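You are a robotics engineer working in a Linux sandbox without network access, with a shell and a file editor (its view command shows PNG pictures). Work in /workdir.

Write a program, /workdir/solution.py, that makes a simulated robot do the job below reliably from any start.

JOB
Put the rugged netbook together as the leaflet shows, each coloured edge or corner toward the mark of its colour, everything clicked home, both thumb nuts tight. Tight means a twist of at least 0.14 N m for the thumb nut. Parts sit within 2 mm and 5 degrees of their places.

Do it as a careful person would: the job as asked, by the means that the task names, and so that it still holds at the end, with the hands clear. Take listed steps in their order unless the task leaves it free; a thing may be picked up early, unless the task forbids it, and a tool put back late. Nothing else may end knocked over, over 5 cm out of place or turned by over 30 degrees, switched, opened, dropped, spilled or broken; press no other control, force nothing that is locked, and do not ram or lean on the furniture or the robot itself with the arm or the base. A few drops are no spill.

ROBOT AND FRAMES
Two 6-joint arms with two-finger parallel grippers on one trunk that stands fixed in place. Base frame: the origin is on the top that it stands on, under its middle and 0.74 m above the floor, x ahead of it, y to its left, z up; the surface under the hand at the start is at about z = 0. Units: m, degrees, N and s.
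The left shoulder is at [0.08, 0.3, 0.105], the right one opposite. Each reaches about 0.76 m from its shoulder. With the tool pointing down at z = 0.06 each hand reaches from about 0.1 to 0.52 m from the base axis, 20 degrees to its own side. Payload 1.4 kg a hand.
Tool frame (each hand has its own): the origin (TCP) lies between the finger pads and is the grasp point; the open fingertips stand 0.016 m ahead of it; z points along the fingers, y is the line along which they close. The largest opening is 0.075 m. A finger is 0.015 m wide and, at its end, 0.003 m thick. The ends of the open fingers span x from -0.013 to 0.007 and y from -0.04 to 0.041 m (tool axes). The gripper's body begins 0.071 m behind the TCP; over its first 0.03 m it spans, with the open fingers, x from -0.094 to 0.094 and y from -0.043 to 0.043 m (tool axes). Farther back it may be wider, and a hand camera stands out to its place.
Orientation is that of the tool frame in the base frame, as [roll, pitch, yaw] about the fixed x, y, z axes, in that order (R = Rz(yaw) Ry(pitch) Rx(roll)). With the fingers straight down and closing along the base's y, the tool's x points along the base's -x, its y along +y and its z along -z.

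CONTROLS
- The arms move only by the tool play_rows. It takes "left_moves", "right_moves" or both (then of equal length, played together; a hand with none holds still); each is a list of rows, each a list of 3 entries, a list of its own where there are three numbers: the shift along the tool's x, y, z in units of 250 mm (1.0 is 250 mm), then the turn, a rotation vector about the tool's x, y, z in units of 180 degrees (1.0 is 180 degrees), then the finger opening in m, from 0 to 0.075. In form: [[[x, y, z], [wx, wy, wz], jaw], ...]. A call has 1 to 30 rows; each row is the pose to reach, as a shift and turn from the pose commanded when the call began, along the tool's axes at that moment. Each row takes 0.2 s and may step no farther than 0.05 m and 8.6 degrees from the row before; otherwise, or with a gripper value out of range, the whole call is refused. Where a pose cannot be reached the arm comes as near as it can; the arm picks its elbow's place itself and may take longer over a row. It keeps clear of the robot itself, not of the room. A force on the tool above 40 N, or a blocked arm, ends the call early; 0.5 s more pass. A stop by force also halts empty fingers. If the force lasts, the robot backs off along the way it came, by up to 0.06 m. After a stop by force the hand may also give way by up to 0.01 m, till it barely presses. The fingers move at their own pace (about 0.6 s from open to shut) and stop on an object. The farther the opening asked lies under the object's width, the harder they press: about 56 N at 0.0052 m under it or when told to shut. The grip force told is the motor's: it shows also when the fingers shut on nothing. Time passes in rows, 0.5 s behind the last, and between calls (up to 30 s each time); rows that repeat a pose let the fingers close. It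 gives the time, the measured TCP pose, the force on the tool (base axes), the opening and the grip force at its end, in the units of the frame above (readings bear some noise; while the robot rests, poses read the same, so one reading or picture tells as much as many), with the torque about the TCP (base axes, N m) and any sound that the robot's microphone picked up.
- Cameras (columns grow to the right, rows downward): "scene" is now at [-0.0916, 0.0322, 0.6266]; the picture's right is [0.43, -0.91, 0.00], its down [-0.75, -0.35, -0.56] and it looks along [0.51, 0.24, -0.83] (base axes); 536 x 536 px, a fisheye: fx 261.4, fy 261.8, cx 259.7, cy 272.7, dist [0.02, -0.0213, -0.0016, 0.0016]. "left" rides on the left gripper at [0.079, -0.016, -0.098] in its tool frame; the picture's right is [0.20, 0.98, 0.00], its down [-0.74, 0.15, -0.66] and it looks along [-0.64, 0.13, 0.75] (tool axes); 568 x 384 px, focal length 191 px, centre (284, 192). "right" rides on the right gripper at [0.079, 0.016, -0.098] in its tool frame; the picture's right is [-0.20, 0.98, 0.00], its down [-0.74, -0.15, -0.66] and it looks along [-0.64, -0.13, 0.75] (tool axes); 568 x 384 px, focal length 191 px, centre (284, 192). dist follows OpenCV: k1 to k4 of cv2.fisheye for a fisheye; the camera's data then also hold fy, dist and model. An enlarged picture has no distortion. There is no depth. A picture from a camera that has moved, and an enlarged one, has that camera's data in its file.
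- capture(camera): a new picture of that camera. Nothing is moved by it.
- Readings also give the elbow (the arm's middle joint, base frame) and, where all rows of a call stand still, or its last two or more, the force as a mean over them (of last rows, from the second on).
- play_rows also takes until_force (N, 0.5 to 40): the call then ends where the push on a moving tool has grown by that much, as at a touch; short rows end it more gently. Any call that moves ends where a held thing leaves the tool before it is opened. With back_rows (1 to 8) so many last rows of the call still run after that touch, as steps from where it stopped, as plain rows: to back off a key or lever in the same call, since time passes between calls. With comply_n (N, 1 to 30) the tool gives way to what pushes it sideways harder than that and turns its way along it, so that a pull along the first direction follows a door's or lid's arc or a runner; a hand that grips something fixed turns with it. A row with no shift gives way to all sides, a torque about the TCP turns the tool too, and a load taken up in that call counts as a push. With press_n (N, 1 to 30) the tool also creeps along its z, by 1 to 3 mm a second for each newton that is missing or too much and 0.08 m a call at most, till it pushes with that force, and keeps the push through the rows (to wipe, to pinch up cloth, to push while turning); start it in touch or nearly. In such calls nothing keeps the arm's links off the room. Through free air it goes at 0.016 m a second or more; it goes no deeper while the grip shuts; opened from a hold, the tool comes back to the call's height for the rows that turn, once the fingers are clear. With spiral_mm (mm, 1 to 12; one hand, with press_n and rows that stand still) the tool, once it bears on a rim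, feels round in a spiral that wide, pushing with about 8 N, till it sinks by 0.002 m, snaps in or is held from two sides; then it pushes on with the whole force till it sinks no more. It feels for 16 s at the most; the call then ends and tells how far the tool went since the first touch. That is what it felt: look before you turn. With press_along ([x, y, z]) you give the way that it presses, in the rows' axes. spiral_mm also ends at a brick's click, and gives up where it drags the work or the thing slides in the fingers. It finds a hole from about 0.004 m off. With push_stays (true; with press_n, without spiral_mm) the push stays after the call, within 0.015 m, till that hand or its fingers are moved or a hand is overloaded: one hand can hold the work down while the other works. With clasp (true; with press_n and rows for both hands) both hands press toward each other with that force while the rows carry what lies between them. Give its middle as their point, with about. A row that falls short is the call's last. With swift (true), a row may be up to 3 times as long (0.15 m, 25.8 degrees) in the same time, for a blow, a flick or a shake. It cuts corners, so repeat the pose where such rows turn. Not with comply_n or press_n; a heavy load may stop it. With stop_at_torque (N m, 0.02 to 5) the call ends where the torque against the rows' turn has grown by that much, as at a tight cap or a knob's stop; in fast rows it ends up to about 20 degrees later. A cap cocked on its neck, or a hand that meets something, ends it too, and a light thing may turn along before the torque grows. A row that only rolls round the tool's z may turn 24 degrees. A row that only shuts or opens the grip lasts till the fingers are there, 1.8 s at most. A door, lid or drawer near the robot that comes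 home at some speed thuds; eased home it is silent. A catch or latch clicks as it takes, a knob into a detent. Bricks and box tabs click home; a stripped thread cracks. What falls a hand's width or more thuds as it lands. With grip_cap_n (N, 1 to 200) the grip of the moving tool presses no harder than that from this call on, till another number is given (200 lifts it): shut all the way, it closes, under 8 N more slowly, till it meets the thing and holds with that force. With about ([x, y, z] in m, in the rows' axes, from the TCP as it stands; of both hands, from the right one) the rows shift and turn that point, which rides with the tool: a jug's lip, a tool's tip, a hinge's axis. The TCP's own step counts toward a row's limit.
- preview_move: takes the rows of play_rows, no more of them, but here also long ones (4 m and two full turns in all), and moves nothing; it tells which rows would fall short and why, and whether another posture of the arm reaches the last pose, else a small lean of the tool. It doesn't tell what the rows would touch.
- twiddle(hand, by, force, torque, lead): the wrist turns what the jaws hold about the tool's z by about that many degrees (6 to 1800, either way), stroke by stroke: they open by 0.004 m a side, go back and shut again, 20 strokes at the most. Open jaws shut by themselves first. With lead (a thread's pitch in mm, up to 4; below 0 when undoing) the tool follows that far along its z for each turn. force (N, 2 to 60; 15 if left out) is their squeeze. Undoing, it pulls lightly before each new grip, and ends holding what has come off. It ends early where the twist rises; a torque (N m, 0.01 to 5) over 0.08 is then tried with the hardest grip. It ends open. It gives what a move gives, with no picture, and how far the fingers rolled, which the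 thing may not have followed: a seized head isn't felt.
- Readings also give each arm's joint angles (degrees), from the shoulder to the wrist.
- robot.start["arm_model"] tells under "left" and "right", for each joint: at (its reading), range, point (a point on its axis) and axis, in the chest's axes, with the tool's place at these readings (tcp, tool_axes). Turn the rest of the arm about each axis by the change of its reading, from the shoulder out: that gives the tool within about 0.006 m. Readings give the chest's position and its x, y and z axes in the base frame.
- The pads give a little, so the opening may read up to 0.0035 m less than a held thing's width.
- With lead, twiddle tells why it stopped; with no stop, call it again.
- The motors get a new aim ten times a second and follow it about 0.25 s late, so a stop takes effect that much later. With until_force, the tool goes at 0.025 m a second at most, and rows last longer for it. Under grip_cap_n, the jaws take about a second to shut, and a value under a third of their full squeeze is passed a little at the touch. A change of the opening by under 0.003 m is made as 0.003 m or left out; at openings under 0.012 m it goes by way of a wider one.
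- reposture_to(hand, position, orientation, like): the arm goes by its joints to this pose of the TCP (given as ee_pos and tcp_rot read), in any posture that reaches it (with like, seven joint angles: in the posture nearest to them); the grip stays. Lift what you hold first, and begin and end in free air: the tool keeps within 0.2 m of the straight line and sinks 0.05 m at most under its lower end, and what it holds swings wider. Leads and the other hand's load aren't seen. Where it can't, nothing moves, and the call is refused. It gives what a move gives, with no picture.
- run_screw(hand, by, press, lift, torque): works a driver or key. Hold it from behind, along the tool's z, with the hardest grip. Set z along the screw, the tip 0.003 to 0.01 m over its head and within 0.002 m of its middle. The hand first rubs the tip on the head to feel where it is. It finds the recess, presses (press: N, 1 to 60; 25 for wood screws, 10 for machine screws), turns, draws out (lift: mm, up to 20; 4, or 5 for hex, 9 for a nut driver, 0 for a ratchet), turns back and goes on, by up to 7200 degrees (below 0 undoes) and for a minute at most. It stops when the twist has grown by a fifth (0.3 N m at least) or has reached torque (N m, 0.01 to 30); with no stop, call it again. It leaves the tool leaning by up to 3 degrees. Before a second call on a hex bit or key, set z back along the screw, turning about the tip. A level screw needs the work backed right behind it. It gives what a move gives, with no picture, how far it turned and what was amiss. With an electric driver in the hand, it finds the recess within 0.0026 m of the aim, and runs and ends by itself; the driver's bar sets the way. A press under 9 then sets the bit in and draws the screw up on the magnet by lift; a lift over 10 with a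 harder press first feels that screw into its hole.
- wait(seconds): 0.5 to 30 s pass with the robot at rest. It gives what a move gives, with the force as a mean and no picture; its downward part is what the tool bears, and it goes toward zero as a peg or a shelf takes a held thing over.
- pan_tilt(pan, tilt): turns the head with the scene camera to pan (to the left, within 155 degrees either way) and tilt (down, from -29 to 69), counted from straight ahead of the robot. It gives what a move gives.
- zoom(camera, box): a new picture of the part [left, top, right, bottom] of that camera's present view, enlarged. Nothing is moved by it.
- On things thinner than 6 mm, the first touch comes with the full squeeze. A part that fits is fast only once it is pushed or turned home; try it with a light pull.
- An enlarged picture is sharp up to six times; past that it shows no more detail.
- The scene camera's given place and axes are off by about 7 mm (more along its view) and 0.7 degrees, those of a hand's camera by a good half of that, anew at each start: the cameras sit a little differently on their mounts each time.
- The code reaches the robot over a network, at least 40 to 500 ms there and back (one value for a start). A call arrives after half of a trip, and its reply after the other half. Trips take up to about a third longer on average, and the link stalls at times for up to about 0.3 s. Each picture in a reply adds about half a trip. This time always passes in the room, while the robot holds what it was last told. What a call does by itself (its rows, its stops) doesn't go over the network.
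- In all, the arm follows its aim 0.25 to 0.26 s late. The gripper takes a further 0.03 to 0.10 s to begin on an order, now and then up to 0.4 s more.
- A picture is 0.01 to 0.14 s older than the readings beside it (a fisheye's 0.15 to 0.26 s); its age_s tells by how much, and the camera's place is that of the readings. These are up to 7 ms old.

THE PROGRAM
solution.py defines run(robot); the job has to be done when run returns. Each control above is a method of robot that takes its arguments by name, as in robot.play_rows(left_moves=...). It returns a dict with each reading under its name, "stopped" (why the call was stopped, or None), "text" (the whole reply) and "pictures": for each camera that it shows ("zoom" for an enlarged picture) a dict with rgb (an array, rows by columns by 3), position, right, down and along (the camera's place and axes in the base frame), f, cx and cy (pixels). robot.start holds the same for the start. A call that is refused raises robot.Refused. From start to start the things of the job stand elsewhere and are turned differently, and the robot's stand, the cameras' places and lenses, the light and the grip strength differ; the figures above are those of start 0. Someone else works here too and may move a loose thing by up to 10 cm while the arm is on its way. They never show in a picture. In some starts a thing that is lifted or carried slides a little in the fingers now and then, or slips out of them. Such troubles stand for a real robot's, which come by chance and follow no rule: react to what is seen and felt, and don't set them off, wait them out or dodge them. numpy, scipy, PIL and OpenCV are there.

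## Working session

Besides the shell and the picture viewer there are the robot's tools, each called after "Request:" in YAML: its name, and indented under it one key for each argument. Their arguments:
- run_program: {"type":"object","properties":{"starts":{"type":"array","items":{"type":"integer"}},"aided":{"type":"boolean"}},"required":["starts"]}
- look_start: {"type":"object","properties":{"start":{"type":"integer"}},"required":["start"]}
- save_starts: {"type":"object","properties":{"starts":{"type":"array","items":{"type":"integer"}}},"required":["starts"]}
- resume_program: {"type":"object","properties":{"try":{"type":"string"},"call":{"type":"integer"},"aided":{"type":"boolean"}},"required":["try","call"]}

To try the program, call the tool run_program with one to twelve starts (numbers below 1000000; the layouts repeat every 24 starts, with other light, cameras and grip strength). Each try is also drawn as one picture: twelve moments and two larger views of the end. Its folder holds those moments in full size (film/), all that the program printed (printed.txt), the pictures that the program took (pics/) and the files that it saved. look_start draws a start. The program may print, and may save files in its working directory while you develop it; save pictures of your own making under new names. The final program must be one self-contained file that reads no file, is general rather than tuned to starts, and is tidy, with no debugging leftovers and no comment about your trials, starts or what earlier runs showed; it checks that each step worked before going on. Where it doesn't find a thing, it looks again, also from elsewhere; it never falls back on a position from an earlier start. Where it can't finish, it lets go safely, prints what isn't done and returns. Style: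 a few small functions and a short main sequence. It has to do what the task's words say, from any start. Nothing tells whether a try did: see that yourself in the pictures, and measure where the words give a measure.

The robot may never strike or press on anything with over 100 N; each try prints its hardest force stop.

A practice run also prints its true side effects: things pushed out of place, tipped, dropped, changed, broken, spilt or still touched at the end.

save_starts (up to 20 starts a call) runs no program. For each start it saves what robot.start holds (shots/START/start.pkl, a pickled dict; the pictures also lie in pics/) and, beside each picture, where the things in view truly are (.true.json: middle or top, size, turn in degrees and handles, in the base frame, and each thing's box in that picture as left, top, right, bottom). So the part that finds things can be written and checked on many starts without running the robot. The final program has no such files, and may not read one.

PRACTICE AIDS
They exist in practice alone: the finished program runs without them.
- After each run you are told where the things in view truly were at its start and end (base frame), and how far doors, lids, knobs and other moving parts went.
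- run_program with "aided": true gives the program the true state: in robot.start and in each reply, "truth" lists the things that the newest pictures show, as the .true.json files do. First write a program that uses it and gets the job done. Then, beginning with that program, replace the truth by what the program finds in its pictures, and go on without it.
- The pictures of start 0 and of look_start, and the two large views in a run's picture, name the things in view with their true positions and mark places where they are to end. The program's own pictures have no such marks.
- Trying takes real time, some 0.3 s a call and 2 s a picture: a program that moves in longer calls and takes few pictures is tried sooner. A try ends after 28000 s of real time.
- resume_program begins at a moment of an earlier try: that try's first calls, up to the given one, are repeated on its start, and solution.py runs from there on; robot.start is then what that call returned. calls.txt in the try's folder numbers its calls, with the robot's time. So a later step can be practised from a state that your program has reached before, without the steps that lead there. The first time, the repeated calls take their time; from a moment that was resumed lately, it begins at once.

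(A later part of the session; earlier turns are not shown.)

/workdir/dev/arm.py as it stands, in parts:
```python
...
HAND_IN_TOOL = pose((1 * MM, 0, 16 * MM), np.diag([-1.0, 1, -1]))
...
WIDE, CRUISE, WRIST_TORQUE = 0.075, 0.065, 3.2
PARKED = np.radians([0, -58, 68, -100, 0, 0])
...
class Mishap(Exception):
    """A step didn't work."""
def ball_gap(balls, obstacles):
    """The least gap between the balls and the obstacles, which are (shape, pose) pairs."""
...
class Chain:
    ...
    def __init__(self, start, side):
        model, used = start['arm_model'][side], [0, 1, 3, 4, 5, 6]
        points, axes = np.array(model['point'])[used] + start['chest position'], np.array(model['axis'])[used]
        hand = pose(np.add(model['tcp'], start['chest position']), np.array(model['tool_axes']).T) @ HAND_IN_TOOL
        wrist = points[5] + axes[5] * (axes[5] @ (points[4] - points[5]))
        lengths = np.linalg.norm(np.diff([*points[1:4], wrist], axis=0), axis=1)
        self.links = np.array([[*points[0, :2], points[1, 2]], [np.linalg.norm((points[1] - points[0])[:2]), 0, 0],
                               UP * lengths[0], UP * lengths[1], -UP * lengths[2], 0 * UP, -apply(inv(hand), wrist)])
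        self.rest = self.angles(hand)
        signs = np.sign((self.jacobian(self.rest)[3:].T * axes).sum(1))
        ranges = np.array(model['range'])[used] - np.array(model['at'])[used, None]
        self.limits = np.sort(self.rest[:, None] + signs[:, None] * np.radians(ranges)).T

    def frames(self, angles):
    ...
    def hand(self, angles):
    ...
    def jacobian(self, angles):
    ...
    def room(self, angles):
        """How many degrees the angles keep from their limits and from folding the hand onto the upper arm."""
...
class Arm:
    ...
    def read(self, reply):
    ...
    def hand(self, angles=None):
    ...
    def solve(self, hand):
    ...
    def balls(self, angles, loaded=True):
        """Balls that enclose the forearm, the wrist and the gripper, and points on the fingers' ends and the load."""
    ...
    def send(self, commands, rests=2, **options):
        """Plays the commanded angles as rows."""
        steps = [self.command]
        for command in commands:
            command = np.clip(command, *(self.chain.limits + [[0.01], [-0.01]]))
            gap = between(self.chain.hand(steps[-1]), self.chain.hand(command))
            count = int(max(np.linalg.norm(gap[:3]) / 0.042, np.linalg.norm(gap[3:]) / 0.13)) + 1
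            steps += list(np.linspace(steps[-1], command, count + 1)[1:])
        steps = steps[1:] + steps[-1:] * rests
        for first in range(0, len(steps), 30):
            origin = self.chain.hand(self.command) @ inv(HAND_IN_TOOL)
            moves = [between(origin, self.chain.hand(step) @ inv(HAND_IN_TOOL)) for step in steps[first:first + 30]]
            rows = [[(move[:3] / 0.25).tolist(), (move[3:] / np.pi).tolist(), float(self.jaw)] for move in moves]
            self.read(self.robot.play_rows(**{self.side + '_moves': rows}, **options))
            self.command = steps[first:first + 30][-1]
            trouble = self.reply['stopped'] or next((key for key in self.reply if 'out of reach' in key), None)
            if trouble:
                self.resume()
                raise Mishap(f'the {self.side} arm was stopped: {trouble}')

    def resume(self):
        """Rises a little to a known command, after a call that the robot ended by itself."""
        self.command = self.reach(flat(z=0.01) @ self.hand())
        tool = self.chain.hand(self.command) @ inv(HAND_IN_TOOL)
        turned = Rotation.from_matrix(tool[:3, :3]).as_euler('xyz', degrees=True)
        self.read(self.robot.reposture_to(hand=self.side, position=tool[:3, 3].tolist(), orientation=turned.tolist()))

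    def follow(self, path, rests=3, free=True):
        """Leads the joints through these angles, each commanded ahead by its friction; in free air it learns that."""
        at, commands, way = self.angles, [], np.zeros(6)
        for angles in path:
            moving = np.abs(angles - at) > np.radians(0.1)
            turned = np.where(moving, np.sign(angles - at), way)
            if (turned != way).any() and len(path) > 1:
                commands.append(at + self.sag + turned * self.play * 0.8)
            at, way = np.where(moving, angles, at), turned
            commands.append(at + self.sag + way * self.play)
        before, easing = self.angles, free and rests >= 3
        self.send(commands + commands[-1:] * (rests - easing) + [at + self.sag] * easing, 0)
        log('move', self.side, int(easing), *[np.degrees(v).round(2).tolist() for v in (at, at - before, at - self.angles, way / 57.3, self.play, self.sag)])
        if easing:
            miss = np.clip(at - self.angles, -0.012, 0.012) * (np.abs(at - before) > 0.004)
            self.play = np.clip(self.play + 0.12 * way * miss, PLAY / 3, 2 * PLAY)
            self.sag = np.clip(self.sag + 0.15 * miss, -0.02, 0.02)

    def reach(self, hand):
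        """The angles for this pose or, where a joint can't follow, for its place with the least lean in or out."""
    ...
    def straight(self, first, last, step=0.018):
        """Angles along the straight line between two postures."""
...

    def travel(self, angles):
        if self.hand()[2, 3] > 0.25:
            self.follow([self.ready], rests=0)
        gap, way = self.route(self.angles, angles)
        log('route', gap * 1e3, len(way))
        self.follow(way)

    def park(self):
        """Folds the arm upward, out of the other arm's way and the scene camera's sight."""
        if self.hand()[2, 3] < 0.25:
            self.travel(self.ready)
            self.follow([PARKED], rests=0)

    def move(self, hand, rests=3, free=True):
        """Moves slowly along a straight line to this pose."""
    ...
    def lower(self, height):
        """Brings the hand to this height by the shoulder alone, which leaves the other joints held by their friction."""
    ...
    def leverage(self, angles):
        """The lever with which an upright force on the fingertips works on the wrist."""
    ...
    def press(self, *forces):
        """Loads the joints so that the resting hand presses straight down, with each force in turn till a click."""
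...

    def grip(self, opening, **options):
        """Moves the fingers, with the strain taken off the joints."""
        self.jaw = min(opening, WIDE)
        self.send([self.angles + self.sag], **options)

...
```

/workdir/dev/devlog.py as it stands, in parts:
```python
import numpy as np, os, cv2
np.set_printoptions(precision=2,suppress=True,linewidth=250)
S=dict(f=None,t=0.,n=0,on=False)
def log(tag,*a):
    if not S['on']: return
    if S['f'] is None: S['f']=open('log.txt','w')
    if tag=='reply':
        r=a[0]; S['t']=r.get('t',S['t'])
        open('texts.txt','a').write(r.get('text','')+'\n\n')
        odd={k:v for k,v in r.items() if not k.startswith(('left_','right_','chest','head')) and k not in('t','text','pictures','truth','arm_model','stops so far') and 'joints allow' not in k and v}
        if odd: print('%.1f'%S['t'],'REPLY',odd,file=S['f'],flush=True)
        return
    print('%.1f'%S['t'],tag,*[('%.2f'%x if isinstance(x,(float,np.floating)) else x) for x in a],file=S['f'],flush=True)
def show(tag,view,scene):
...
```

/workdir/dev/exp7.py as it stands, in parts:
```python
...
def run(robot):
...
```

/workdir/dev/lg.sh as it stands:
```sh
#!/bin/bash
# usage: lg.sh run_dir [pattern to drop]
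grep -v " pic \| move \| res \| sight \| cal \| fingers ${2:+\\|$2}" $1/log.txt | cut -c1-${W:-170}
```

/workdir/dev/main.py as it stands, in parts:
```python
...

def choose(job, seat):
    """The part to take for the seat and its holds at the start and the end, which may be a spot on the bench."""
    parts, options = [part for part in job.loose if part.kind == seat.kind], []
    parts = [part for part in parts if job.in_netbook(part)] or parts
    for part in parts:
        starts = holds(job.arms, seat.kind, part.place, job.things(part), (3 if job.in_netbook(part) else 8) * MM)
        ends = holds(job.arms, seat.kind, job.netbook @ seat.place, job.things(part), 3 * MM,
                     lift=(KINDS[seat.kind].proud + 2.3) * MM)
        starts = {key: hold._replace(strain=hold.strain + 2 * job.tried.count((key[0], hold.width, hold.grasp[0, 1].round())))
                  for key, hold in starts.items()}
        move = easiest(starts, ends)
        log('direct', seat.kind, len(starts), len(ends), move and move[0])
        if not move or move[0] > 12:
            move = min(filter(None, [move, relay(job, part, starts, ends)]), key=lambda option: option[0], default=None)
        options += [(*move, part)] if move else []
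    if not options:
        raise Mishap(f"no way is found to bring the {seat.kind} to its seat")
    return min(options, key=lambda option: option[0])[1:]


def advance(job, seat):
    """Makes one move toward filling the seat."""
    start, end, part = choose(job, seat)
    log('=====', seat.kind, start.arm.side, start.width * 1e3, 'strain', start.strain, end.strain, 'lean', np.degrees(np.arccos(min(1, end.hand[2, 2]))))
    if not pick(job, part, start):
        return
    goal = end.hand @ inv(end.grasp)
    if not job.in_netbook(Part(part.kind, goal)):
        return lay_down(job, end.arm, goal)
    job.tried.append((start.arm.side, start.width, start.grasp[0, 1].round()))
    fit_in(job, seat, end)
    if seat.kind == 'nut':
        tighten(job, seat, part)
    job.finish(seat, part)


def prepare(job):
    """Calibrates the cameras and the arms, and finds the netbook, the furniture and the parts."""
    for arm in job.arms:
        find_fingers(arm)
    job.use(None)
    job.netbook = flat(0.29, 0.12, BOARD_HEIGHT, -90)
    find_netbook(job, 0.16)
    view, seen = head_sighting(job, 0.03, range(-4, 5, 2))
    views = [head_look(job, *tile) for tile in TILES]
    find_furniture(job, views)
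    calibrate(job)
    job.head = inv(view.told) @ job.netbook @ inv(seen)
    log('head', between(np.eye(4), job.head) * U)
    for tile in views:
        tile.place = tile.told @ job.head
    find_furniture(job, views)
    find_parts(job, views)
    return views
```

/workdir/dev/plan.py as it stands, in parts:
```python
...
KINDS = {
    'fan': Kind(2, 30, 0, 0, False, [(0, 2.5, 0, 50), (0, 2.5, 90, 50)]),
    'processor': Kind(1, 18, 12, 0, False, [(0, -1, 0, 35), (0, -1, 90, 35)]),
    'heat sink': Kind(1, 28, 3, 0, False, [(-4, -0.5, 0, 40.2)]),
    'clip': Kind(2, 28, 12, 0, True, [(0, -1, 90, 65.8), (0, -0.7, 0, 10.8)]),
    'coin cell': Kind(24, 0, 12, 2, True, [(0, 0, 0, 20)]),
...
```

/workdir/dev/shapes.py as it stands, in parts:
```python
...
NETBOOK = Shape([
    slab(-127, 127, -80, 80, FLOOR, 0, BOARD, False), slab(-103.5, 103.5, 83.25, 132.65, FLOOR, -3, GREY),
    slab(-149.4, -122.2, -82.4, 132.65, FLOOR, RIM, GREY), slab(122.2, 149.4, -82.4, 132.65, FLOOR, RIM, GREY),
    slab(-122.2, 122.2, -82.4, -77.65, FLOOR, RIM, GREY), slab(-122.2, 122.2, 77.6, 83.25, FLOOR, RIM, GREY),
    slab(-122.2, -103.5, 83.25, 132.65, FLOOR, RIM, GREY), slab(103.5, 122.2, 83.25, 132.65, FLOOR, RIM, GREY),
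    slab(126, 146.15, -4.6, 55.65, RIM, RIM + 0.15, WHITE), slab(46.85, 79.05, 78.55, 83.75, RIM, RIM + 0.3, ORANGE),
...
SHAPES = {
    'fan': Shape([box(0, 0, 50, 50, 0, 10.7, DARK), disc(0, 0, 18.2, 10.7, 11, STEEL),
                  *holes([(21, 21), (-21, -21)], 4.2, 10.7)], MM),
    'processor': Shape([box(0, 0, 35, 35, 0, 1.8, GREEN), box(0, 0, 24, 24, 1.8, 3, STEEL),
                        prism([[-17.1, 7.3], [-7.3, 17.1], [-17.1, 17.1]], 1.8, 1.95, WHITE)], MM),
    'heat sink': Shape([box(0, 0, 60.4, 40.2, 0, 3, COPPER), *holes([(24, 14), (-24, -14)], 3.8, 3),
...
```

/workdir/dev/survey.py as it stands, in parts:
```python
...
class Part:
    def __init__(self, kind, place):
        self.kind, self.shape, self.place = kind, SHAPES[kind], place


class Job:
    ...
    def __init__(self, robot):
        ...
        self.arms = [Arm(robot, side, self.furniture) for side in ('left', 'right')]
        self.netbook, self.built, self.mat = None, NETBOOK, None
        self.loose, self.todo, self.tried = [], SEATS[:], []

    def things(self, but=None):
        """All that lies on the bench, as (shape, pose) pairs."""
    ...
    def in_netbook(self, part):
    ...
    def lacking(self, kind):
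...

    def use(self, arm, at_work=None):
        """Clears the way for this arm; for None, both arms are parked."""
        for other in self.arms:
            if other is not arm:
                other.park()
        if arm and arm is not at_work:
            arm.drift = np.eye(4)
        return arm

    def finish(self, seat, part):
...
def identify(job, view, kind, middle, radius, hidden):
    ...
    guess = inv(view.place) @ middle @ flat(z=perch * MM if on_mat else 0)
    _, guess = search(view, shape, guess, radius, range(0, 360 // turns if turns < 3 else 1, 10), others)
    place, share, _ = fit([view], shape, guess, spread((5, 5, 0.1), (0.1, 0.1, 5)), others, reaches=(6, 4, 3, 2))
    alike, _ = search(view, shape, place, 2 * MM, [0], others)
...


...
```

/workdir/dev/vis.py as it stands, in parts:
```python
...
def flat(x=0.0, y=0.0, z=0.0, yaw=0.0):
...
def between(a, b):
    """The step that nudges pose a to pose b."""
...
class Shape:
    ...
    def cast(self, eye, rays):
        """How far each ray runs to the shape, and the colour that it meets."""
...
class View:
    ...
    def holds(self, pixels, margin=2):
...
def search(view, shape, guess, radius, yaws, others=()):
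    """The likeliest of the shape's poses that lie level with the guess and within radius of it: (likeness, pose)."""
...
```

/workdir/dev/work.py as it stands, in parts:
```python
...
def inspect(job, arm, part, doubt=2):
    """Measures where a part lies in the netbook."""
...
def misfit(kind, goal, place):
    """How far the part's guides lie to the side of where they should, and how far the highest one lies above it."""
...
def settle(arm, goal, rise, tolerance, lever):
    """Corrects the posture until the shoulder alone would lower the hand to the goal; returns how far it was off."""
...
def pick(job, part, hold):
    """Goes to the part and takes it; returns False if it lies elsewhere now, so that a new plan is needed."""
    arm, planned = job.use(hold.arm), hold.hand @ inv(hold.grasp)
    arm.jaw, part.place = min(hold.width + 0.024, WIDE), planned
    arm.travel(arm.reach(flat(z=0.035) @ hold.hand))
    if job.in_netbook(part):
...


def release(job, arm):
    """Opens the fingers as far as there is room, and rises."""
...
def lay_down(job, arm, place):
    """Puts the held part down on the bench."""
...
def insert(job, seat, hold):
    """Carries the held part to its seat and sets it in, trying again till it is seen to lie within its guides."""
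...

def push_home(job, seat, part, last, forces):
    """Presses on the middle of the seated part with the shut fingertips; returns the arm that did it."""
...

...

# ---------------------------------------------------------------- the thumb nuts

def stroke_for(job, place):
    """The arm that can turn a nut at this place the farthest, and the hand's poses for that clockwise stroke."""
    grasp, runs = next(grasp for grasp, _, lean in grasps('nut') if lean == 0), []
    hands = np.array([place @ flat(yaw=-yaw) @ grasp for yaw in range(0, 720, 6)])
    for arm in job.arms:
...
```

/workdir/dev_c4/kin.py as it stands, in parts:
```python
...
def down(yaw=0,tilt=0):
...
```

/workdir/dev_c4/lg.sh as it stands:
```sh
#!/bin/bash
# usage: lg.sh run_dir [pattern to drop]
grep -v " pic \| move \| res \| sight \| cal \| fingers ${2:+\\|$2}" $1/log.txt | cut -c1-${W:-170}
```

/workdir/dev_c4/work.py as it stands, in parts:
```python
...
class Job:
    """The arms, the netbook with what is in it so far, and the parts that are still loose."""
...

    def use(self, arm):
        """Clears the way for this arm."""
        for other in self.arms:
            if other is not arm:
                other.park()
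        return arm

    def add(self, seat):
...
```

```bash
cd /workdir && W=190 dev/lg.sh runs/019_start18 " align \| route \| search \| found \| cand " | head -120
```

```text
18.1 furniture 748.00 730.00 -470.00 [548.   151.27] [ 302.7  -142.44] -4.18
143.2 N [283.36 152.35  23.5 ] -89.25 [-4.57 -3.33  0.    0.    0.    1.62]
143.2 head [ 2.35 -0.11  1.18 -0.21 -0.62 -1.49]
143.2 furniture 736.00 726.00 -462.00 [544.   158.51] [ 300.94 -136.33] -2.73
143.2 PREPARED 184.16 [('heat sink', 1)]
143.2 direct cover 12 32 2.14
143.2 ===== cover left 13.00 strain 1.12 1.01 lean 0.00
189.9 REPLY {'left hand out of reach, approached as far as the arm can': "row 3 (row 3: the arm can't take that pose from this posture; short by 0.03 m and 6.0 degrees)"}
191.1 MISHAP the left arm was stopped: left hand out of reach, approached as far as the arm can
191.1 direct nut 16 64 5.19
191.1 direct nut 32 64 4.77
191.1 ===== nut right 19.60 strain 1.54 3.23 lean 10.00
203.8 locate nut 0.88 [-3.63 -0.74 -1.48  0.    0.05  0.  ] [ 313.76 -311.16   -1.48]
213.7 gripped [ 0.09  0.31  0.48  0.24 -0.36 -0.09] 18.90 19.60 49.70
222.2 register 0.90 [-0.88 -2.82  0.28 -0.2  -0.14  0.58]
222.2 regauge 1.00 [-0.79 -0.09  0.78  0.02 -0.96 -0.  ]
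229.2 register 0.84 [ 0.16  0.65  0.64  0.07  0.04 -0.04]
229.2 regauge 1.00 [-0.04 -0.1   0.05  0.03  0.29  0.  ]
235.8 touch 1.74 depth 4.00
237.4 pressed 6.00 [-4.88, -5.33, 3.68] False [352.59 116.78  44.25]
238.7 eased -0.79
238.7 register 0.78 [ 0.48  0.54 -0.46 -0.05 -0.06 -0.11]
238.7 regauge 0.94 [-0.04 -0.01  0.08 -0.   -0.31  0.  ]
238.7 misfit [ 0.72 -0.21 -0.39 -0.47 -0.36 -0.17]
238.7 SEATED 0 0.75 -0.39 4.00
243.6 register 0.81 [-0.2   0.34  1.05  0.04  0.13 -0.03]
243.6 inspect nut 0.96 [-0.14 -0.02  0.22 -0.18 -0.06  0.  ]
243.6 misfit [ 0.62  0.09  3.82 -0.52 -0.59 29.83]
243.6 CHECK nut 0.62 3.82 False
256.9 STROKE left 240
268.7 register 0.91 [ 2.8   1.24 -0.21  0.13 -0.37 -0.24]
268.7 inspect nut 1.00 [-1.    0.21  0.34  0.17  0.49 -0.  ]
268.7 NUT 0 [-0.36 -0.22  4.15]
280.4 grip 8 19.20 10.00
284.5 TW [-0.2  1.  -1.1  0.7  0.6 -1.2] [0.08, 0.03, 0.06] [-4.42, 1.95, -0.36] 19.2 10.30 2.73
288.0 TW [-0.4  0.9 -1.1  0.7 -0.5 -0.8] [0.07, -0.1, 0.07] [-4.03, 3.65, -0.18] 19.2 9.80 2.62
291.6 TW [-0.2 -1.1  1.  -0.9  0.5 -1.3] [-0.05, -0.03, 0.04] [3.96, -3.39, 2.23] 19.2 10.50 3.52
295.3 TW [ 0.1 -1.   1.  -0.8 -1.  -1.4] [-0.06, -0.05, 0.09] [3.11, -2.76, 1.91] 19.2 10.00 3.36
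310.5 register 0.85 [-0.69  0.73 -0.14  0.22 -0.08  0.14]
310.5 inspect nut 0.90 [-0.13  0.23 -0.74 -0.02 -0.08 -0.  ]
310.5 NUT 1 [-0.59 -0.09  3.41]
317.7 grip 8 18.10 13.00
321.6 TW [-0.3  1.1 -1.4  0.9 -0.6 -1.2] [0.08, -0.05, 0.09] [-4.51, 2.36, 0.13] 18.1 10.10 1.66
325.1 TW [-0.2  0.5 -0.7  0.2  0.7 -1. ] [-0.02, -0.11, 0.07] [-5.78, 3.48, 0.35] 18.1 10.00 1.67
328.6 TW [-0.1 -1.1  0.7 -0.6 -0.1 -1.1] [-0.06, -0.04, 0.05] [4.65, -2.91, 1.8] 18.1 10.30 2.22
332.2 TW [ 0.3 -1.1  0.9 -0.7 -0.1 -1.3] [-0.08, 0.02, 0.08] [2.52, -2.91, 1.95] 18.1 9.80 2.38
347.3 register 0.84 [ 0.45 -0.13  0.14  0.06 -0.04 -0.07]
347.3 inspect nut 0.94 [ 0.07 -0.01 -0.55  0.01  0.04 -0.  ]
347.3 NUT 2 [-0.52 -0.07  2.86]
356.4 grip 8 18.90 18.70
360.3 TW [-0.2  1.  -1.   0.5  0.5 -1.3] [0.0, 0.03, 0.07] [-4.56, 2.19, 0.04] 18.1 6.40 1.72
364.0 TW [-0.4  0.8 -1.   0.4 -0.5 -0.8] [-0.03, -0.1, 0.07] [-4.66, 3.38, 0.2] 18.1 5.60 1.72
367.5 TW [-0.3 -1.1  0.8 -0.8  0.6 -1. ] [-0.06, -0.03, 0.06] [3.29, -2.73, 1.73] 18.1 6.20 2.18
371.3 TW [ 0.1 -0.9  0.6 -0.5 -0.8 -1.1] [-0.06, 0.06, 0.07] [3.69, -3.12, 1.55] 18.1 5.90 2.04
386.5 register 0.85 [-0.58  0.27 -0.2  -0.01 -0.03  0.04]
386.5 inspect nut 0.93 [-0.23  0.06 -0.81  0.09  0.17  0.  ]
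386.5 NUT 3 [-0.75 -0.14  2.05]
395.4 grip 12 19.20 7.90
399.3 TW [-0.3  0.9 -1.2  0.6 -0.3 -1.2] [0.08, 0.02, 0.06] [-4.07, 2.25, 0.11] 18.1 10.90 0.59
402.9 TW [-0.2  0.8 -1.1  0.3  0.7 -1. ] [-0.07, -0.02, 0.07] [-5.23, 3.12, 0.05] 18.1 11.00 0.75
406.6 TW [-0.4 -1.5  1.1 -1.2 -0.1 -1. ] [-0.02, -0.06, 0.08] [3.57, -2.59, 1.68] 18.1 10.80 1.22
410.3 TW [ 0.4 -1.1  0.6 -0.3  0.1 -1.1] [-0.15, -0.01, 0.06] [3.06, -3.49, 1.21] 18.1 10.80 1.67
425.2 register 0.85 [0.22 0.14 0.09 0.03 0.   0.01]
425.2 inspect nut 0.97 [ 0.11 -0.01 -0.41  0.03  0.04 -0.  ]
425.2 NUT 4 [-0.66 -0.1   1.64]
432.5 grip 12 19.20 12.50
436.6 TW [-0.3  1.  -1.1  0.6  0.2 -1.1] [0.06, 0.02, 0.07] [-5.12, 2.45, -0.41] 18.1 7.40 0.49
440.1 TW [-0.2  0.7 -0.9  0.3  0.7 -1.3] [-0.02, -0.09, 0.06] [-5.78, 3.62, -0.16] 18.1 7.50 0.39
443.5 TW [-0.2 -1.4  1.  -1.  -0.  -1.5] [-0.07, -0.02, 0.07] [3.98, -2.76, 1.66] 18.1 7.20 1.16
447.2 TW [ 0.4 -1.3  0.9 -0.8 -0.2 -1.3] [-0.11, -0.01, 0.06] [3.66, -2.76, 0.76] 18.1 7.60 1.19
462.1 register 0.84 [ 0.19 -0.13  0.08 -0.   -0.02  0.02]
462.1 inspect nut 0.99 [-0.18  0.07 -0.74  0.14  0.05 -0.  ]
462.1 NUT 5 [-0.84 -0.13  0.9 ]
469.1 grip 12 19.20 8.10
472.9 TW [-0.3  0.9 -1.   0.4  0.2 -1.3] [0.08, 0.05, 0.06] [-4.32, 2.65, -0.23] 18.1 11.30 -0.28
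476.6 TW [-0.2  0.7 -0.9  0.2  0.5 -1.2] [-0.06, -0.08, 0.09] [-5.46, 4.01, -0.06] 18.1 11.40 -0.00
480.1 TW [-0.4 -1.2  0.7 -0.8 -0.6 -1.1] [-0.03, -0.04, 0.05] [4.53, -2.83, 1.69] 18.1 10.80 0.35
483.7 TW [ 0.3 -1.2  0.8 -0.7  0.4 -0.9] [-0.13, 0.01, 0.05] [3.26, -3.42, 1.22] 18.1 11.40 0.78
498.6 register 0.85 [ 0.16 -0.07  0.09  0.02 -0.01 -0.12]
498.6 inspect nut 0.97 [ 0.05 -0.   -0.39 -0.03  0.02 -0.  ]
498.6 NUT 6 [-0.8  -0.11  0.51]
507.4 grip 12 19.20 12.60
511.1 TW [-0.3  1.2 -1.6  1.1 -0.  -1.1] [0.03, 0.06, 0.05] [-4.15, 2.95, -0.12] 18.1 7.60 -1.30
514.5 TW [-0.3  0.9 -1.3  0.9  0.  -0.9] [0.05, -0.07, 0.06] [-4.46, 3.04, 0.33] 18.1 8.20 -1.20
518.2 TW [-0.2 -1.6  0.9 -0.9 -0.1 -1.3] [-0.02, -0.06, 0.07] [3.57, -3.42, 0.91] 18.1 8.30 -0.37
521.9 TW [ 0.3 -1.3  0.6 -0.7 -0.2 -1.2] [-0.08, -0.02, 0.09] [3.44, -3.12, 0.31] 18.1 8.30 -0.12
536.8 register 0.84 [-0.05 -0.24 -0.21 -0.03  0.01 -0.01]
536.8 inspect nut 0.94 [ 0.01 -0.01 -0.48  0.   -0.05  0.  ]
536.8 NUT 7 [-0.79 -0.11  0.02]
544.2 grip 18 19.20 13.80
548.1 TW [-0.4  1.  -1.2  0.7 -0.4 -0.9] [0.09, -0.01, 0.07] [-4.55, 2.46, -0.05] 18.1 14.70 -0.99
551.6 TW [-0.2  1.1 -1.4  0.9  0.4 -0.8] [-0.01, -0.05, 0.05] [-4.98, 3.48, 0.09] 18.1 14.20 -0.95
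555.5 TW [-0.4 -1.6  1.  -1.  -0.6 -1.1] [-0.01, -0.08, 0.09] [4.53, -2.62, 0.85] 18.1 14.90 -0.31
559.2 TW [ 0.3 -1.2  0.4 -0.2  0.3 -1.3] [-0.11, -0.07, 0.06] [3.02, -3.25, 0.67] 18.1 14.90 0.09
574.2 register 0.86 [ 0.25 -0.14  0.16 -0.01  0.   -0.03]
574.2 inspect nut 0.90 [-0.02 -0.01 -0.52 -0.05 -0.03 -0.  ]
574.2 NUT 8 [-0.8  -0.13 -0.5 ]
581.8 grip 26 18.90 24.30
585.7 TW [-0.3  0.9 -1.   0.4 -0.5 -1. ] [0.03, 0.06, 0.08] [-4.51, 3.39, 0.15] 18.9 22.70 -0.21
589.4 TW [-0.2  0.9 -1.1  0.4  0.3 -1.1] [-0.07, -0.06, 0.08] [-4.83, 3.26, -0.43] 17.8 24.90 -0.24
593.0 TW [-0.4 -1.5  1.1 -1.1 -0.7 -1.1] [-0.01, -0.06, 0.05] [4.49, -2.63, 1.52] 17.8 24.10 0.35
596.7 TW [ 0.2 -1.1  0.6 -0.5 -0.4 -1.3] [-0.06, -0.03, 0.07] [3.85, -3.1, -0.13] 17.8 24.80 1.05
611.7 register 0.84 [-0.71  0.79 -0.16 -0.01  0.02  0.18]
611.7 inspect nut 0.89 [ 0.08  0.01 -0.33 -0.01 -0.01 -0.  ]
611.7 NUT 9 [-0.74 -0.08 -0.83]
621.0 grip 36 18.90 30.20
624.9 TW [-0.2  0.7 -0.7  0.1 -0.4 -1.1] [0.05, 0.04, 0.04] [-4.48, 2.89, 0.09] 18.5 29.10 -0.77
628.6 TW [-0.2  0.7 -0.9  0.4  0.5 -2.2] [-0.01, -0.11, 0.27] [-5.6, 3.61, -0.25] 17.8 28.70 -0.75
632.0 TW [-0.4 -1.4  0.8 -0.8 -0.5 -2.3] [-0.01, -0.07, 0.29] [4.41, -3.14, 1.31] 18.9 30.30 0.25
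635.9 TW [ 0.4 -1.1  0.5 -0.4  0.5 -1.2] [-0.05, 0.04, 0.09] [3.13, -3.94, 0.35] 18.5 29.80 0.65
650.8 register 0.84 [ 0.61 -0.9   0.05 -0.01  0.02 -0.19]
650.8 inspect nut 0.95 [-0.13 -0.   -0.49  0.11  0.08 -0.  ]
650.8 NUT 10 [-0.85 -0.15 -1.32]
660.0 grip 50 18.90 49.20
663.9 TW [-0.2  0.9 -1.   0.3  0.  -1.5] [-0.02, 0.05, 0.14] [-4.84, 3.15, 0.62] 18.5 49.80 -0.72
667.7 TW [-0.5  0.8 -1.   0.4  0.4 -2.9] [-0.14, -0.07, 0.4] [-4.73, 4.26, -0.05] 17.4 49.40 -0.55
671.4 TW [-0.8 -1.3  0.7 -0.5 -0.4 -3.3] [0.01, 0.01, 0.45] [5.35, -3.21, 1.18] 18.5 50.00 0.32
675.5 TW [ 0.3 -1.1  0.4 -0.4  0.3 -1.6] [-0.07, -0.02, 0.15] [3.53, -3.28, 0.27] 18.5 50.00 0.82
690.4 register 0.84 [ 0.28  0.31 -0.09 -0.   -0.03 -0.01]
690.4 inspect nut 0.96 [-0.1   0.06 -0.16  0.04  0.12 -0.  ]
```

View /workdir/runs/019_start18/film.png

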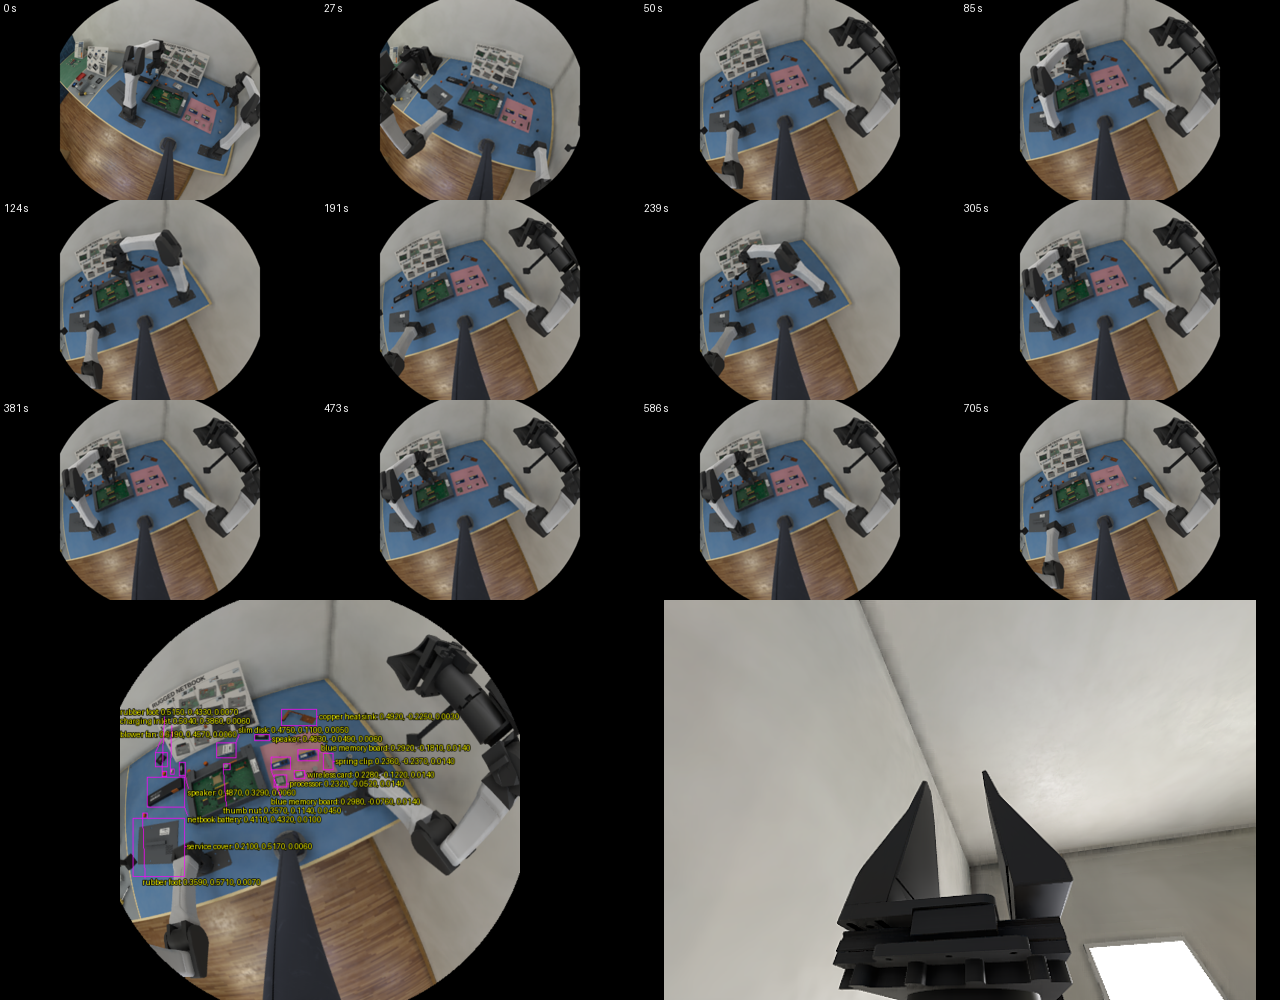

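```bash
cd /workdir && grep -n "" runs/019_start18/log.txt | sed -n '/===== cover/,/MISHAP/p' | cut -c1-250; grep " cand heat" runs/019_start18/log.txt; grep " found " runs/019_start18/log.txt | awk '{printf "%s %s %s; ", $3,$4,$5}'; echo; cut -c1-110 runs/019_start18/calls.txt | sed -n '48,62p'; grep -c . runs/019_start18/calls.txt; ls runs/019_start18/pics | wc -l; grep " route\| sight\| fingers" runs/019_start18/log.txt | tr '\n' ';'
```

```text
154:143.2 ===== cover left 13.00 strain 1.12 1.01 lean 0.00
155:143.2 route 100.71 22
156:185.0 move right 1 [10.0, 11.55, 80.09, -91.64, 0.0, -0.0] [-57.22, -17.14, 17.81, -1.1, 0.01, -112.51] [-0.02, 0.19, 0.23, -0.02, -0.0, -0.18] [-1.0, -1.0, -1.0, 1.0, 1.0, -1.0] [0.3, 1.15, 0.91, 0.72, 0.85, 0.83] [-0.0, -0.06, 0.11, -0.1, -0.01
157:188.4 move right 0 [0.0, -58.0, 68.0, -100.0, 0.0, 0.0] [-10.02, -69.36, -11.87, -8.37, 0.0, -0.18] [-179.8, -42.94, -6.18, -131.97, 1.0, 179.96] [-1.0, -1.0, -1.0, -1.0, 0.0, -1.0] [0.31, 1.13, 0.88, 0.72, 0.85, 0.85] [-0.01, -0.03, 0.15, -0.1, 
158:189.9 REPLY {'left hand out of reach, approached as far as the arm can': "row 3 (row 3: the arm can't take that pose from this posture; short by 0.03 m and 6.0 degrees)"}
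159:191.1 MISHAP the left arm was stopped: left hand out of reach, approached as far as the arm can
143.2 cand heat sink 0.53 0.26 [ 498.1  -230.45] 38.30
143.2 cand heat sink 0.50 0.25 [  -0.26 -392.05] -88.76
143.2 cand heat sink 0.04 0.30 [296.78 -91.19] -99.29
143.2 cand heat sink 0.46 0.33 [ 402.33 -197.49] 129.43
143.2 cand heat sink 0.53 0.26 [ 498.1  -230.45] 38.30
143.2 cand heat sink 0.55 0.15 [544.88 651.65] 6.95
143.2 cand heat sink 0.23 0.09 [437.15 503.7 ] -119.96
143.2 cand heat sink 0.53 0.25 [-31.13 402.9 ] 129.66
143.2 cand heat sink 0.07 0.30 [258.57 -36.75] 71.06
143.2 cand heat sink 0.11 0.29 [ 251.39 -137.85] 76.13
coin cell 1.46; nut 1.46 [; nut 1.45 [; disk 1.44 [471.53; fan 1.44 [609.26; battery 1.42 [401.91; speaker 1.41 [457.4; foot 1.41 [353.14; foot 1.41 [506.39; clip 1.41 [; speaker 1.40 [479.74; cover 1.34 [204.27; wireless card 1.33; memory 1.31 [296.43; processor 1.31 [230.01; memory 1.30 [; foot 1.29 [443.6; inlet 1.26 [495.57; foot 1.25 [442.59; 
48 124.2 s capture
49 131.2 s play_rows
50 131.5 s capture
51 140.5 s play_rows
52 143.2 s play_rows
53 143.5 s capture
54 180.5 s play_rows
55 185.0 s play_rows
56 188.4 s play_rows
57 189.9 s play_rows
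58 191.1 s reposture_to
59 195.6 s play_rows
60 202.6 s play_rows
61 203.8 s play_rows
62 204.2 s zoom
233
76
0.0 fingers 0.97 [-76.69 -22.18 111.99];0.0 fingers 0.98 [-78.1   19.45 110.39];0.0 route 115.47 4;12.1 route 115.50 4;18.1 sight 0.95;18.1 sight 0.97;56.1 route 62.93 21;67.1 sight 0.96;67.1 route 59.74 20;76.4 sight 0.97;76.4 route 88.61 21;85.4 sight 0.94;85.4 route 73.00 11;92.3 sight 0.95;92.3 route 73.29 23;111.0 route 88.95 15;116.2 sight 0.93;116.2 route 88.14 15;123.8 sight 0.89;123.8 route 97.66 10;131.2 sight 0.90;131.2 route 97.17 18;143.2 sight 0.91;143.2 route 100.71 22;195.6 route 51.62 14;215.6 route 54.63 20;243.6 route 90.18 24;260.6 route 116.18 22;692.9 route 110.97 22;
```

```bash
cd /workdir/dev && python - <<'E'
s=open('arm.py').read()
s=s.replace('''        signs = np.sign((self.jacobian(self.rest)[3:].T * axes).sum(1))
        ranges = np.array(model['range'])[used] - np.array(model['at'])[used, None]
        self.limits = np.sort(self.rest[:, None] + signs[:, None] * np.radians(ranges)).T
''','''        self.signs, self.at = np.sign((self.jacobian(self.rest)[3:].T * axes).sum(1)), np.array(model['at'])[used]
        ranges = np.array(model['range'])[used] - self.at[:, None]
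        self.limits = np.sort(self.rest[:, None] + self.signs[:, None] * np.radians(ranges)).T

    def readings(self, angles):
        """The seven joint angles that the robot tells for this posture."""
        return np.insert(self.at + self.signs * np.degrees(angles - self.rest), 2, 0).tolist()
''')
old=s[s.index("    def resume(self):"):s.index("    def follow(self")]
new='''    def reposture(self, angles):
        """Has the robot itself bring the joints to these angles, which makes the command known again after a stop."""
        tool, self.command = self.chain.hand(angles) @ inv(HAND_IN_TOOL), angles
        turned = Rotation.from_matrix(tool[:3, :3]).as_euler('xyz', degrees=True)
        self.read(self.robot.reposture_to(hand=self.side, position=tool[:3, 3].tolist(), orientation=turned.tolist(),
                                          like=self.chain.readings(angles)))

'''
s=s.replace(old,new).replace("                self.resume()\n","                self.reposture(self.reach(flat(z=0.01) @ self.hand()))\n")
s=s.replace("            self.follow([self.ready], rests=0)\n","            self.reposture(self.ready)\n").replace("            self.follow([PARKED], rests=0)\n","            self.reposture(PARKED)\n")
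open('arm.py','w').write(s)

s=open('survey.py').read()
s=s.replace("    _, guess = search(view, shape, guess, radius, range(","    radius += np.linalg.norm(shape.corners.min(0)[:2] + shape.corners.max(0)[:2]) / 2\n    _, guess = search(view, shape, guess, radius, range(")
s=s.replace("        self.kind, self.shape, self.place = kind, SHAPES[kind], place","        self.kind, self.shape, self.place = kind, SHAPES[kind], place\n        self.seated = self.clicked = False")
s=s.replace('''    def use(self, arm, at_work=None):
        """Clears the way for this arm; for None, both arms are parked."""
        for other in self.arms:
            if other is not arm:
                other.park()
        if arm and arm is not at_work:
            arm.drift = np.eye(4)
        return arm''','''    def use(self, arm):
        """Clears the way for this arm; for None, both arms are parked."""
        for other in self.arms:
            if other is not arm:
                other.park()
        self.at_work = arm
        return arm''')
s=s.replace("self.netbook, self.built, self.mat = None, NETBOOK, None","self.netbook, self.built, self.mat, self.at_work = None, NETBOOK, None, None")
open('survey.py','w').write(s)

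s=open('arm.py').read()
s=s.replace('''    def travel(self, angles):
        if self.hand()''','''    def travel(self, angles):
        self.drift = np.eye(4)
        if self.hand()''') if 0 else s
open('arm.py','w').write(s)

s=open('work.py').read()
s=s.replace("    arm.jaw, part.place = min(hold.width + 0.024, WIDE), planned\n","    arm.jaw, arm.drift, part.place = min(hold.width + 0.024, WIDE), np.eye(4), planned\n")
old=s[s.index("def push_home("):]
new='''def hover(job, arm, part, hand):
    """Brings this arm's open hand to a pose over the part in the netbook, and measures where the part lies."""
    far = arm is not job.at_work or np.abs(arm.reach(hand) - arm.angles).max() > 0.3
    if far:
        job.use(arm).jaw, arm.drift = 0.04, np.eye(4)
        arm.travel(arm.reach(hand))
        inspect(job, arm, part, 5)


def push_home(job, seat, part, forces):
    """Presses on the middle of the seated part with the shut fingertips."""
    top = job.netbook @ seat.place @ flat(z=1 - part.shape.cast(UP, -UP[None])[0][0])
    options = holds(job.arms, 'fingertips', top, job.things(part), 0, 3 * MM, near=job.at_work).values()
    hold = min(options, key=lambda hold: hold.strain + (hold.arm.leverage(hold.arm.solve(hold.hand)) / 0.04) ** 2)
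    arm, rise = hold.arm, part.place[2, 3] - (job.netbook @ seat.place)[2, 3] + 0.006
    log('push', arm.side, np.degrees(arm.solve(hold.hand) - arm.angles), hold.strain, top[2, 3] * 1e3)
    hover(job, arm, part, flat(z=rise + 0.015) @ hold.hand)
    arm.grip(0.0)
    settle(arm, hold.hand, rise, 1.5 * MM, 0)
    arm.lower(top[2, 3] - 2 * MM)
    before = arm.hand()[2, 3] - top[2, 3]
    arm.clicked = False
    arm.press(*forces)
    log('PUSHED', before * 1e3, between(hold.hand, arm.hand()) * U, arm.clicked)
    part.clicked = arm.clicked
    arm.rise(0.012)
    arm.jaw = 0.04
    arm.rise(0.012, rests=3)


def set_in(job, seat, hold):
    """Sets the held part into its seat, presses it if it clicks there, and lets go."""
    arm, part, kind = hold.arm, hold.arm.held, KINDS[seat.kind]
    insert(job, seat, hold)
    if kind.clicks and not arm.clicked and not kind.proud:
        arm.press(10, 15, 20, 26, 32)
    part.seated, part.clicked = True, arm.clicked
    release(job, arm)
    inspect(job, arm, part)


def secure(job, seat, part):
    """Checks how the part lies in its seat, and pushes it home if it isn't yet."""
    clicks = KINDS[seat.kind].clicks
    for forces in ((10, 15, 20, 26, 32, 38), (38,), None):
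        aside, above = misfit(seat.kind, job.netbook @ seat.place, part.place)
        log('CHECK', seat.kind, aside * 1e3, above * 1e3, part.clicked)
        if part.clicked or aside < 1.5 * MM and above < 1.8 * MM and not clicks:
            return
        if aside > 3 * MM or not forces:
            part.seated = False
            raise Mishap(f"the {seat.kind} doesn't lie in its seat")
        push_home(job, seat, part, forces if clicks else (8,))
        inspect(job, job.at_work, part)


# ---------------------------------------------------------------- the thumb nuts

def stroke_for(job, place):
    """The arm that can turn a nut at this place the farthest, and the hand's poses for that clockwise stroke."""
    hands, runs = np.array([place @ flat(z=3.5 * MM, yaw=-yaw) for yaw in range(0, 720, 7)]), []
    for arm in job.arms:
        angles = arm.solve(hands)
        clear = np.minimum(arm.chain.room(angles), arm.chain.room(arm.solve(flat(z=0.015) @ hands))) > 4
        clear[clear] = [ball_gap(arm.balls(posture), job.furniture) > 5 * MM for posture in angles[clear]]
        runs += [(arm, hands[first:last]) for first, last in np.flatnonzero(np.diff(np.r_[0, clear, 0])).reshape(-1, 2)]
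    return max(runs, key=lambda run: len(run[1]))


def turn_nut(arm, hands, height, squeeze):
    """One stroke on a nut at this height above its seat, and back; returns whether the wrist felt it tight.

    The fingers slide on a tight nut, so their squeeze limits the twist.
    """
    arm.move(flat(z=height) @ hands[0])
    arm.grip(0.0, grip_cap_n=squeeze, rests=5)
    if not 0.016 < arm.width < 0.022:
        raise Mishap("the fingers didn't close on the nut")
    for last in range(6, len(hands) + 5, 6) if height < 1.3 * MM else [len(hands)]:
        arm.follow(arm.solve(flat(z=height) @ hands[max(last - 6, 1) if height < 1.3 * MM else 1:last]), 2, free=False)
        twist = arm.reply[arm.side + '_torque'][2]
        log('TW', twist, arm.width * 1e3, arm.reply[arm.side + '_grip_force'], (arm.hand() - hands[0])[2, 3] * 1e3)
        if twist > TIGHT:
            break
    arm.grip(0.04, grip_cap_n=200)
    if twist <= TIGHT:
        arm.follow(arm.solve(flat(z=height + 3 * MM) @ hands[::-1]), 0)
    return twist > TIGHT


def tighten(job, seat, part):
    """Turns the nut down until it is felt to be tight and seen to be down."""
    goal = job.netbook @ seat.place
    arm, hands = stroke_for(job, goal)
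    advance = PITCH * 7 * (len(hands) - 1) / 360
    log('STROKE', arm.side, 7 * (len(hands) - 1))
    hover(job, arm, part, flat(z=0.022) @ hands[0])
    for squeeze in (40, 40, 46, 52):
        aside, height = misfit('nut', goal, part.place)
        if aside > 2 * MM:
            part.seated = False
            raise Mishap("the nut isn't on its stud")
        arm.jaw = 0.04
        heights = np.maximum(height - advance * np.arange(int(1.5 * PITCH / advance + 2.2 * MM / advance)), 0)
        tight = any(turn_nut(arm, hands, height, squeeze) for height in heights)
        arm.rise(0.02, rests=3)
        inspect(job, arm, part)
        log('NUT', tight, between(goal, part.place)[:3] * 1e3)
        if tight and misfit('nut', goal, part.place)[1] < 1.3 * MM:
            return
        arm.follow(arm.straight(arm.angles, arm.solve(flat(z=0.02) @ hands[0])))
    raise Mishap("the nut doesn't get tight")
'''
s=s.replace(old,new).replace("# ---------------------------------------------------------------- the thumb nuts\n","# ---------------------------------------------------------------- the thumb nuts\n\nPITCH = 0.8 * MM\nTIGHT = 0.26  # N m as read, of which the joints' friction makes up about 0.07\n\n")
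open('work.py','w').write(s)
s=open('arm.py').read()
s=s.replace("    def grip(self, opening, **options):","    def grip(self, opening, **options):")
open('arm.py','w').write(s)
s=open('devlog.py').read()
s=s.replace("import numpy as np, os, cv2","import numpy as np, os, cv2, time\nT0=time.time()").replace("print('%.1f'%S['t'],tag,","print('%.0f/%.0f'%(S['t'],time.time()-T0),tag,")
open('devlog.py','w').write(s)
E
grep -n "def straight" -A6 arm.py
```

```text
215:    def straight(self, first, last, step=0.018):
216-        """Angles along the straight line between two postures."""
217-        here, way = self.hand(first), between(self.hand(first), self.hand(last))
218-        count = int(np.linalg.norm(way[:3]) / step) + 1
219-        return [self.reach(nudge(here, way * k / count)) for k in range(1, count)] + [last]
220-
221-    def travel(self, angles):
```

```bash
cd /workdir/dev && python - <<'E'
s=open('work.py').read()
old=s[s.index("def turn_nut("):]
new='''def turn_nut(arm, hands, height, squeeze):
    """Gives a nut at this height above its seat one stroke; returns whether the wrist felt it tight.

    The fingers slide on a tight nut, so their squeeze limits the twist.
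    """
    postures = arm.solve(flat(z=height) @ hands)
    now = np.abs(postures[:, 5] - arm.angles[5]).argmin()
    arm.follow([*arm.solve(flat(z=height + 3 * MM) @ hands[now::-1]), postures[0]])
    arm.grip(0.0, grip_cap_n=squeeze, rests=5)
    if not 0.016 < arm.width < 0.022:
        raise Mishap("the fingers didn't close on the nut")
    for piece in np.array_split(postures[1:], len(hands) // 6 if height < 1.3 * MM else 1):
        arm.follow(piece, rests=2, free=False)
        twist = arm.reply[arm.side + '_torque'][2]
        log('TW', twist, arm.width * 1e3, arm.reply[arm.side + '_grip_force'], (arm.hand() - hands[0])[2, 3] * 1e3)
        if twist > TIGHT:
            break
    arm.grip(0.04, grip_cap_n=200)
    return twist > TIGHT


def tighten(job, seat, part):
    """Turns the nut down until it is felt to be tight and seen to be down."""
    goal, tight, squeeze = job.netbook @ seat.place, False, 40
    arm, hands = stroke_for(job, goal)
    log('STROKE', arm.side, 7 * (len(hands) - 1))
    hover(job, arm, part, flat(z=0.022) @ hands[0])
    for _ in range(7):
        aside, height = misfit('nut', goal, part.place)
        log('NUT', tight, aside * 1e3, height * 1e3)
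        if tight and height < 1.3 * MM:
            return
        if aside > 2.5 * MM:
            part.seated = False
            raise Mishap("the nut isn't on its stud")
        arm.jaw = 0.04
        sunk = np.arange(0, 2.8 * MM, PITCH * 7 * (len(hands) - 1) / 360)
        tight = any(turn_nut(arm, hands, max(height - depth, 0), squeeze) for depth in sunk)
        squeeze += 6 * (height < 1.3 * MM)
        arm.rise(0.02, rests=3)
        inspect(job, arm, part)
    raise Mishap("the nut doesn't get tight")
'''
s=s.replace(old,new)
s=s.replace('''    far = arm is not job.at_work or np.abs(arm.reach(hand) - arm.angles).max() > 0.3
    if far:
''','''    if arm is not job.at_work or np.abs(arm.reach(hand) - arm.angles).max() > 0.3:
''')
open('work.py','w').write(s)

s=open('main.py').read()
old=s[s.index("def advance("):s.index("def prepare(")]
new='''def bring(job, seat):
    """Moves a part one step toward the seat: into it, or to a spot on the bench."""
    start, end, part = choose(job, seat)
    log('=====', seat.kind, start.arm.side, start.width * 1e3, 'strain', start.strain, end.strain, 'lean', np.degrees(np.arccos(min(1, end.hand[2, 2]))))
    job.tried.append(manner(start))
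    if pick(job, part, start):
        part.place = end.hand @ inv(end.grasp)
        if job.in_netbook(part):
            set_in(job, seat, end)
        else:
            lay_down(job, end.arm, part.place)


def fill(job, seat):
    """Puts a part into the seat and makes it fast."""
    for _ in range(10):
        try:
            if job.lacking(seat.kind) == sum(other.kind == seat.kind for other in job.todo):
                look_for(job, seat.kind)
            if not any(part.seated for part in job.loose):
                bring(job, seat)
            for part in [part for part in job.loose if part.seated]:
                (tighten if seat.kind == 'nut' else secure)(job, seat, part)
                return job.finish(seat, part)
        except (Mishap, job.robot.Refused) as trouble:
            print(f'{seat.kind}: {trouble}')
            log('MISHAP', trouble)
            recover(job)
    raise Mishap(f"the {seat.kind} can't be fitted")


def recover(job):
    for arm in job.arms:
        if arm.held:
            release(job, arm)
        elif arm.hand()[2, 3] < 0.06:
            arm.grip(arm.width + 0.01)
            arm.rise(0.03)
    job.use(None)


def look_for(job, kind):
    raise Mishap(f'no {kind} is seen')


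'''
s=s.replace(old,new)
s=s.replace('''        starts = {key: hold._replace(strain=hold.strain + 2 * job.tried.count((key[0], hold.width, hold.grasp[0, 1].round())))
                  for key, hold in starts.items()}
''','''        starts = {key: hold._replace(strain=hold.strain + job.tried.count(manner(hold))) for key, hold in starts.items()}
''')
s=s.replace('''def choose(job, seat):''','''def manner(hold):
    return hold.arm.side, *hold.grasp[:2, 1].round()


def choose(job, seat):''')
open('main.py','w').write(s)
E
cat > exp7.py <<'E'
import sys; sys.path.insert(0,'/workdir/dev')
import main
from main import *
import devlog,os,pickle,truth,traceback,time
def run(robot):
    devlog.S['on']=True
    st=int(os.getcwd().split('start')[-1]); job=Job(robot); t=time.time()
    views=prepare(job); log('PREPARED',time.time()-t,[(k,job.lacking(k)) for k in SHAPES if job.lacking(k)])
    pickle.dump([(v.rgb.astype(np.uint8),v.f,v.centre,v.told,v.place) for v in views],open('views.pkl','wb'))
    def rec(job): raise Mishap('stop')
    keep=main.recover; main.recover=rec
    for seat in {8:SEATS[:4]+SEATS[15:16],1:SEATS[4:8],0:SEATS[8:12]+SEATS[16:18],18:SEATS[12:14]}[st]:
        try: fill(job,seat)
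        except Mishap as e:
            keep(job); job.loose=[p for p in job.loose if not p.seated]
        except Exception: log('CRASH',traceback.format_exc()); return
    job.use(None); log('END',time.time()-t)
E
cp exp7.py ../solution.py; python -c "import exp7"
```

```text
(no output)
```

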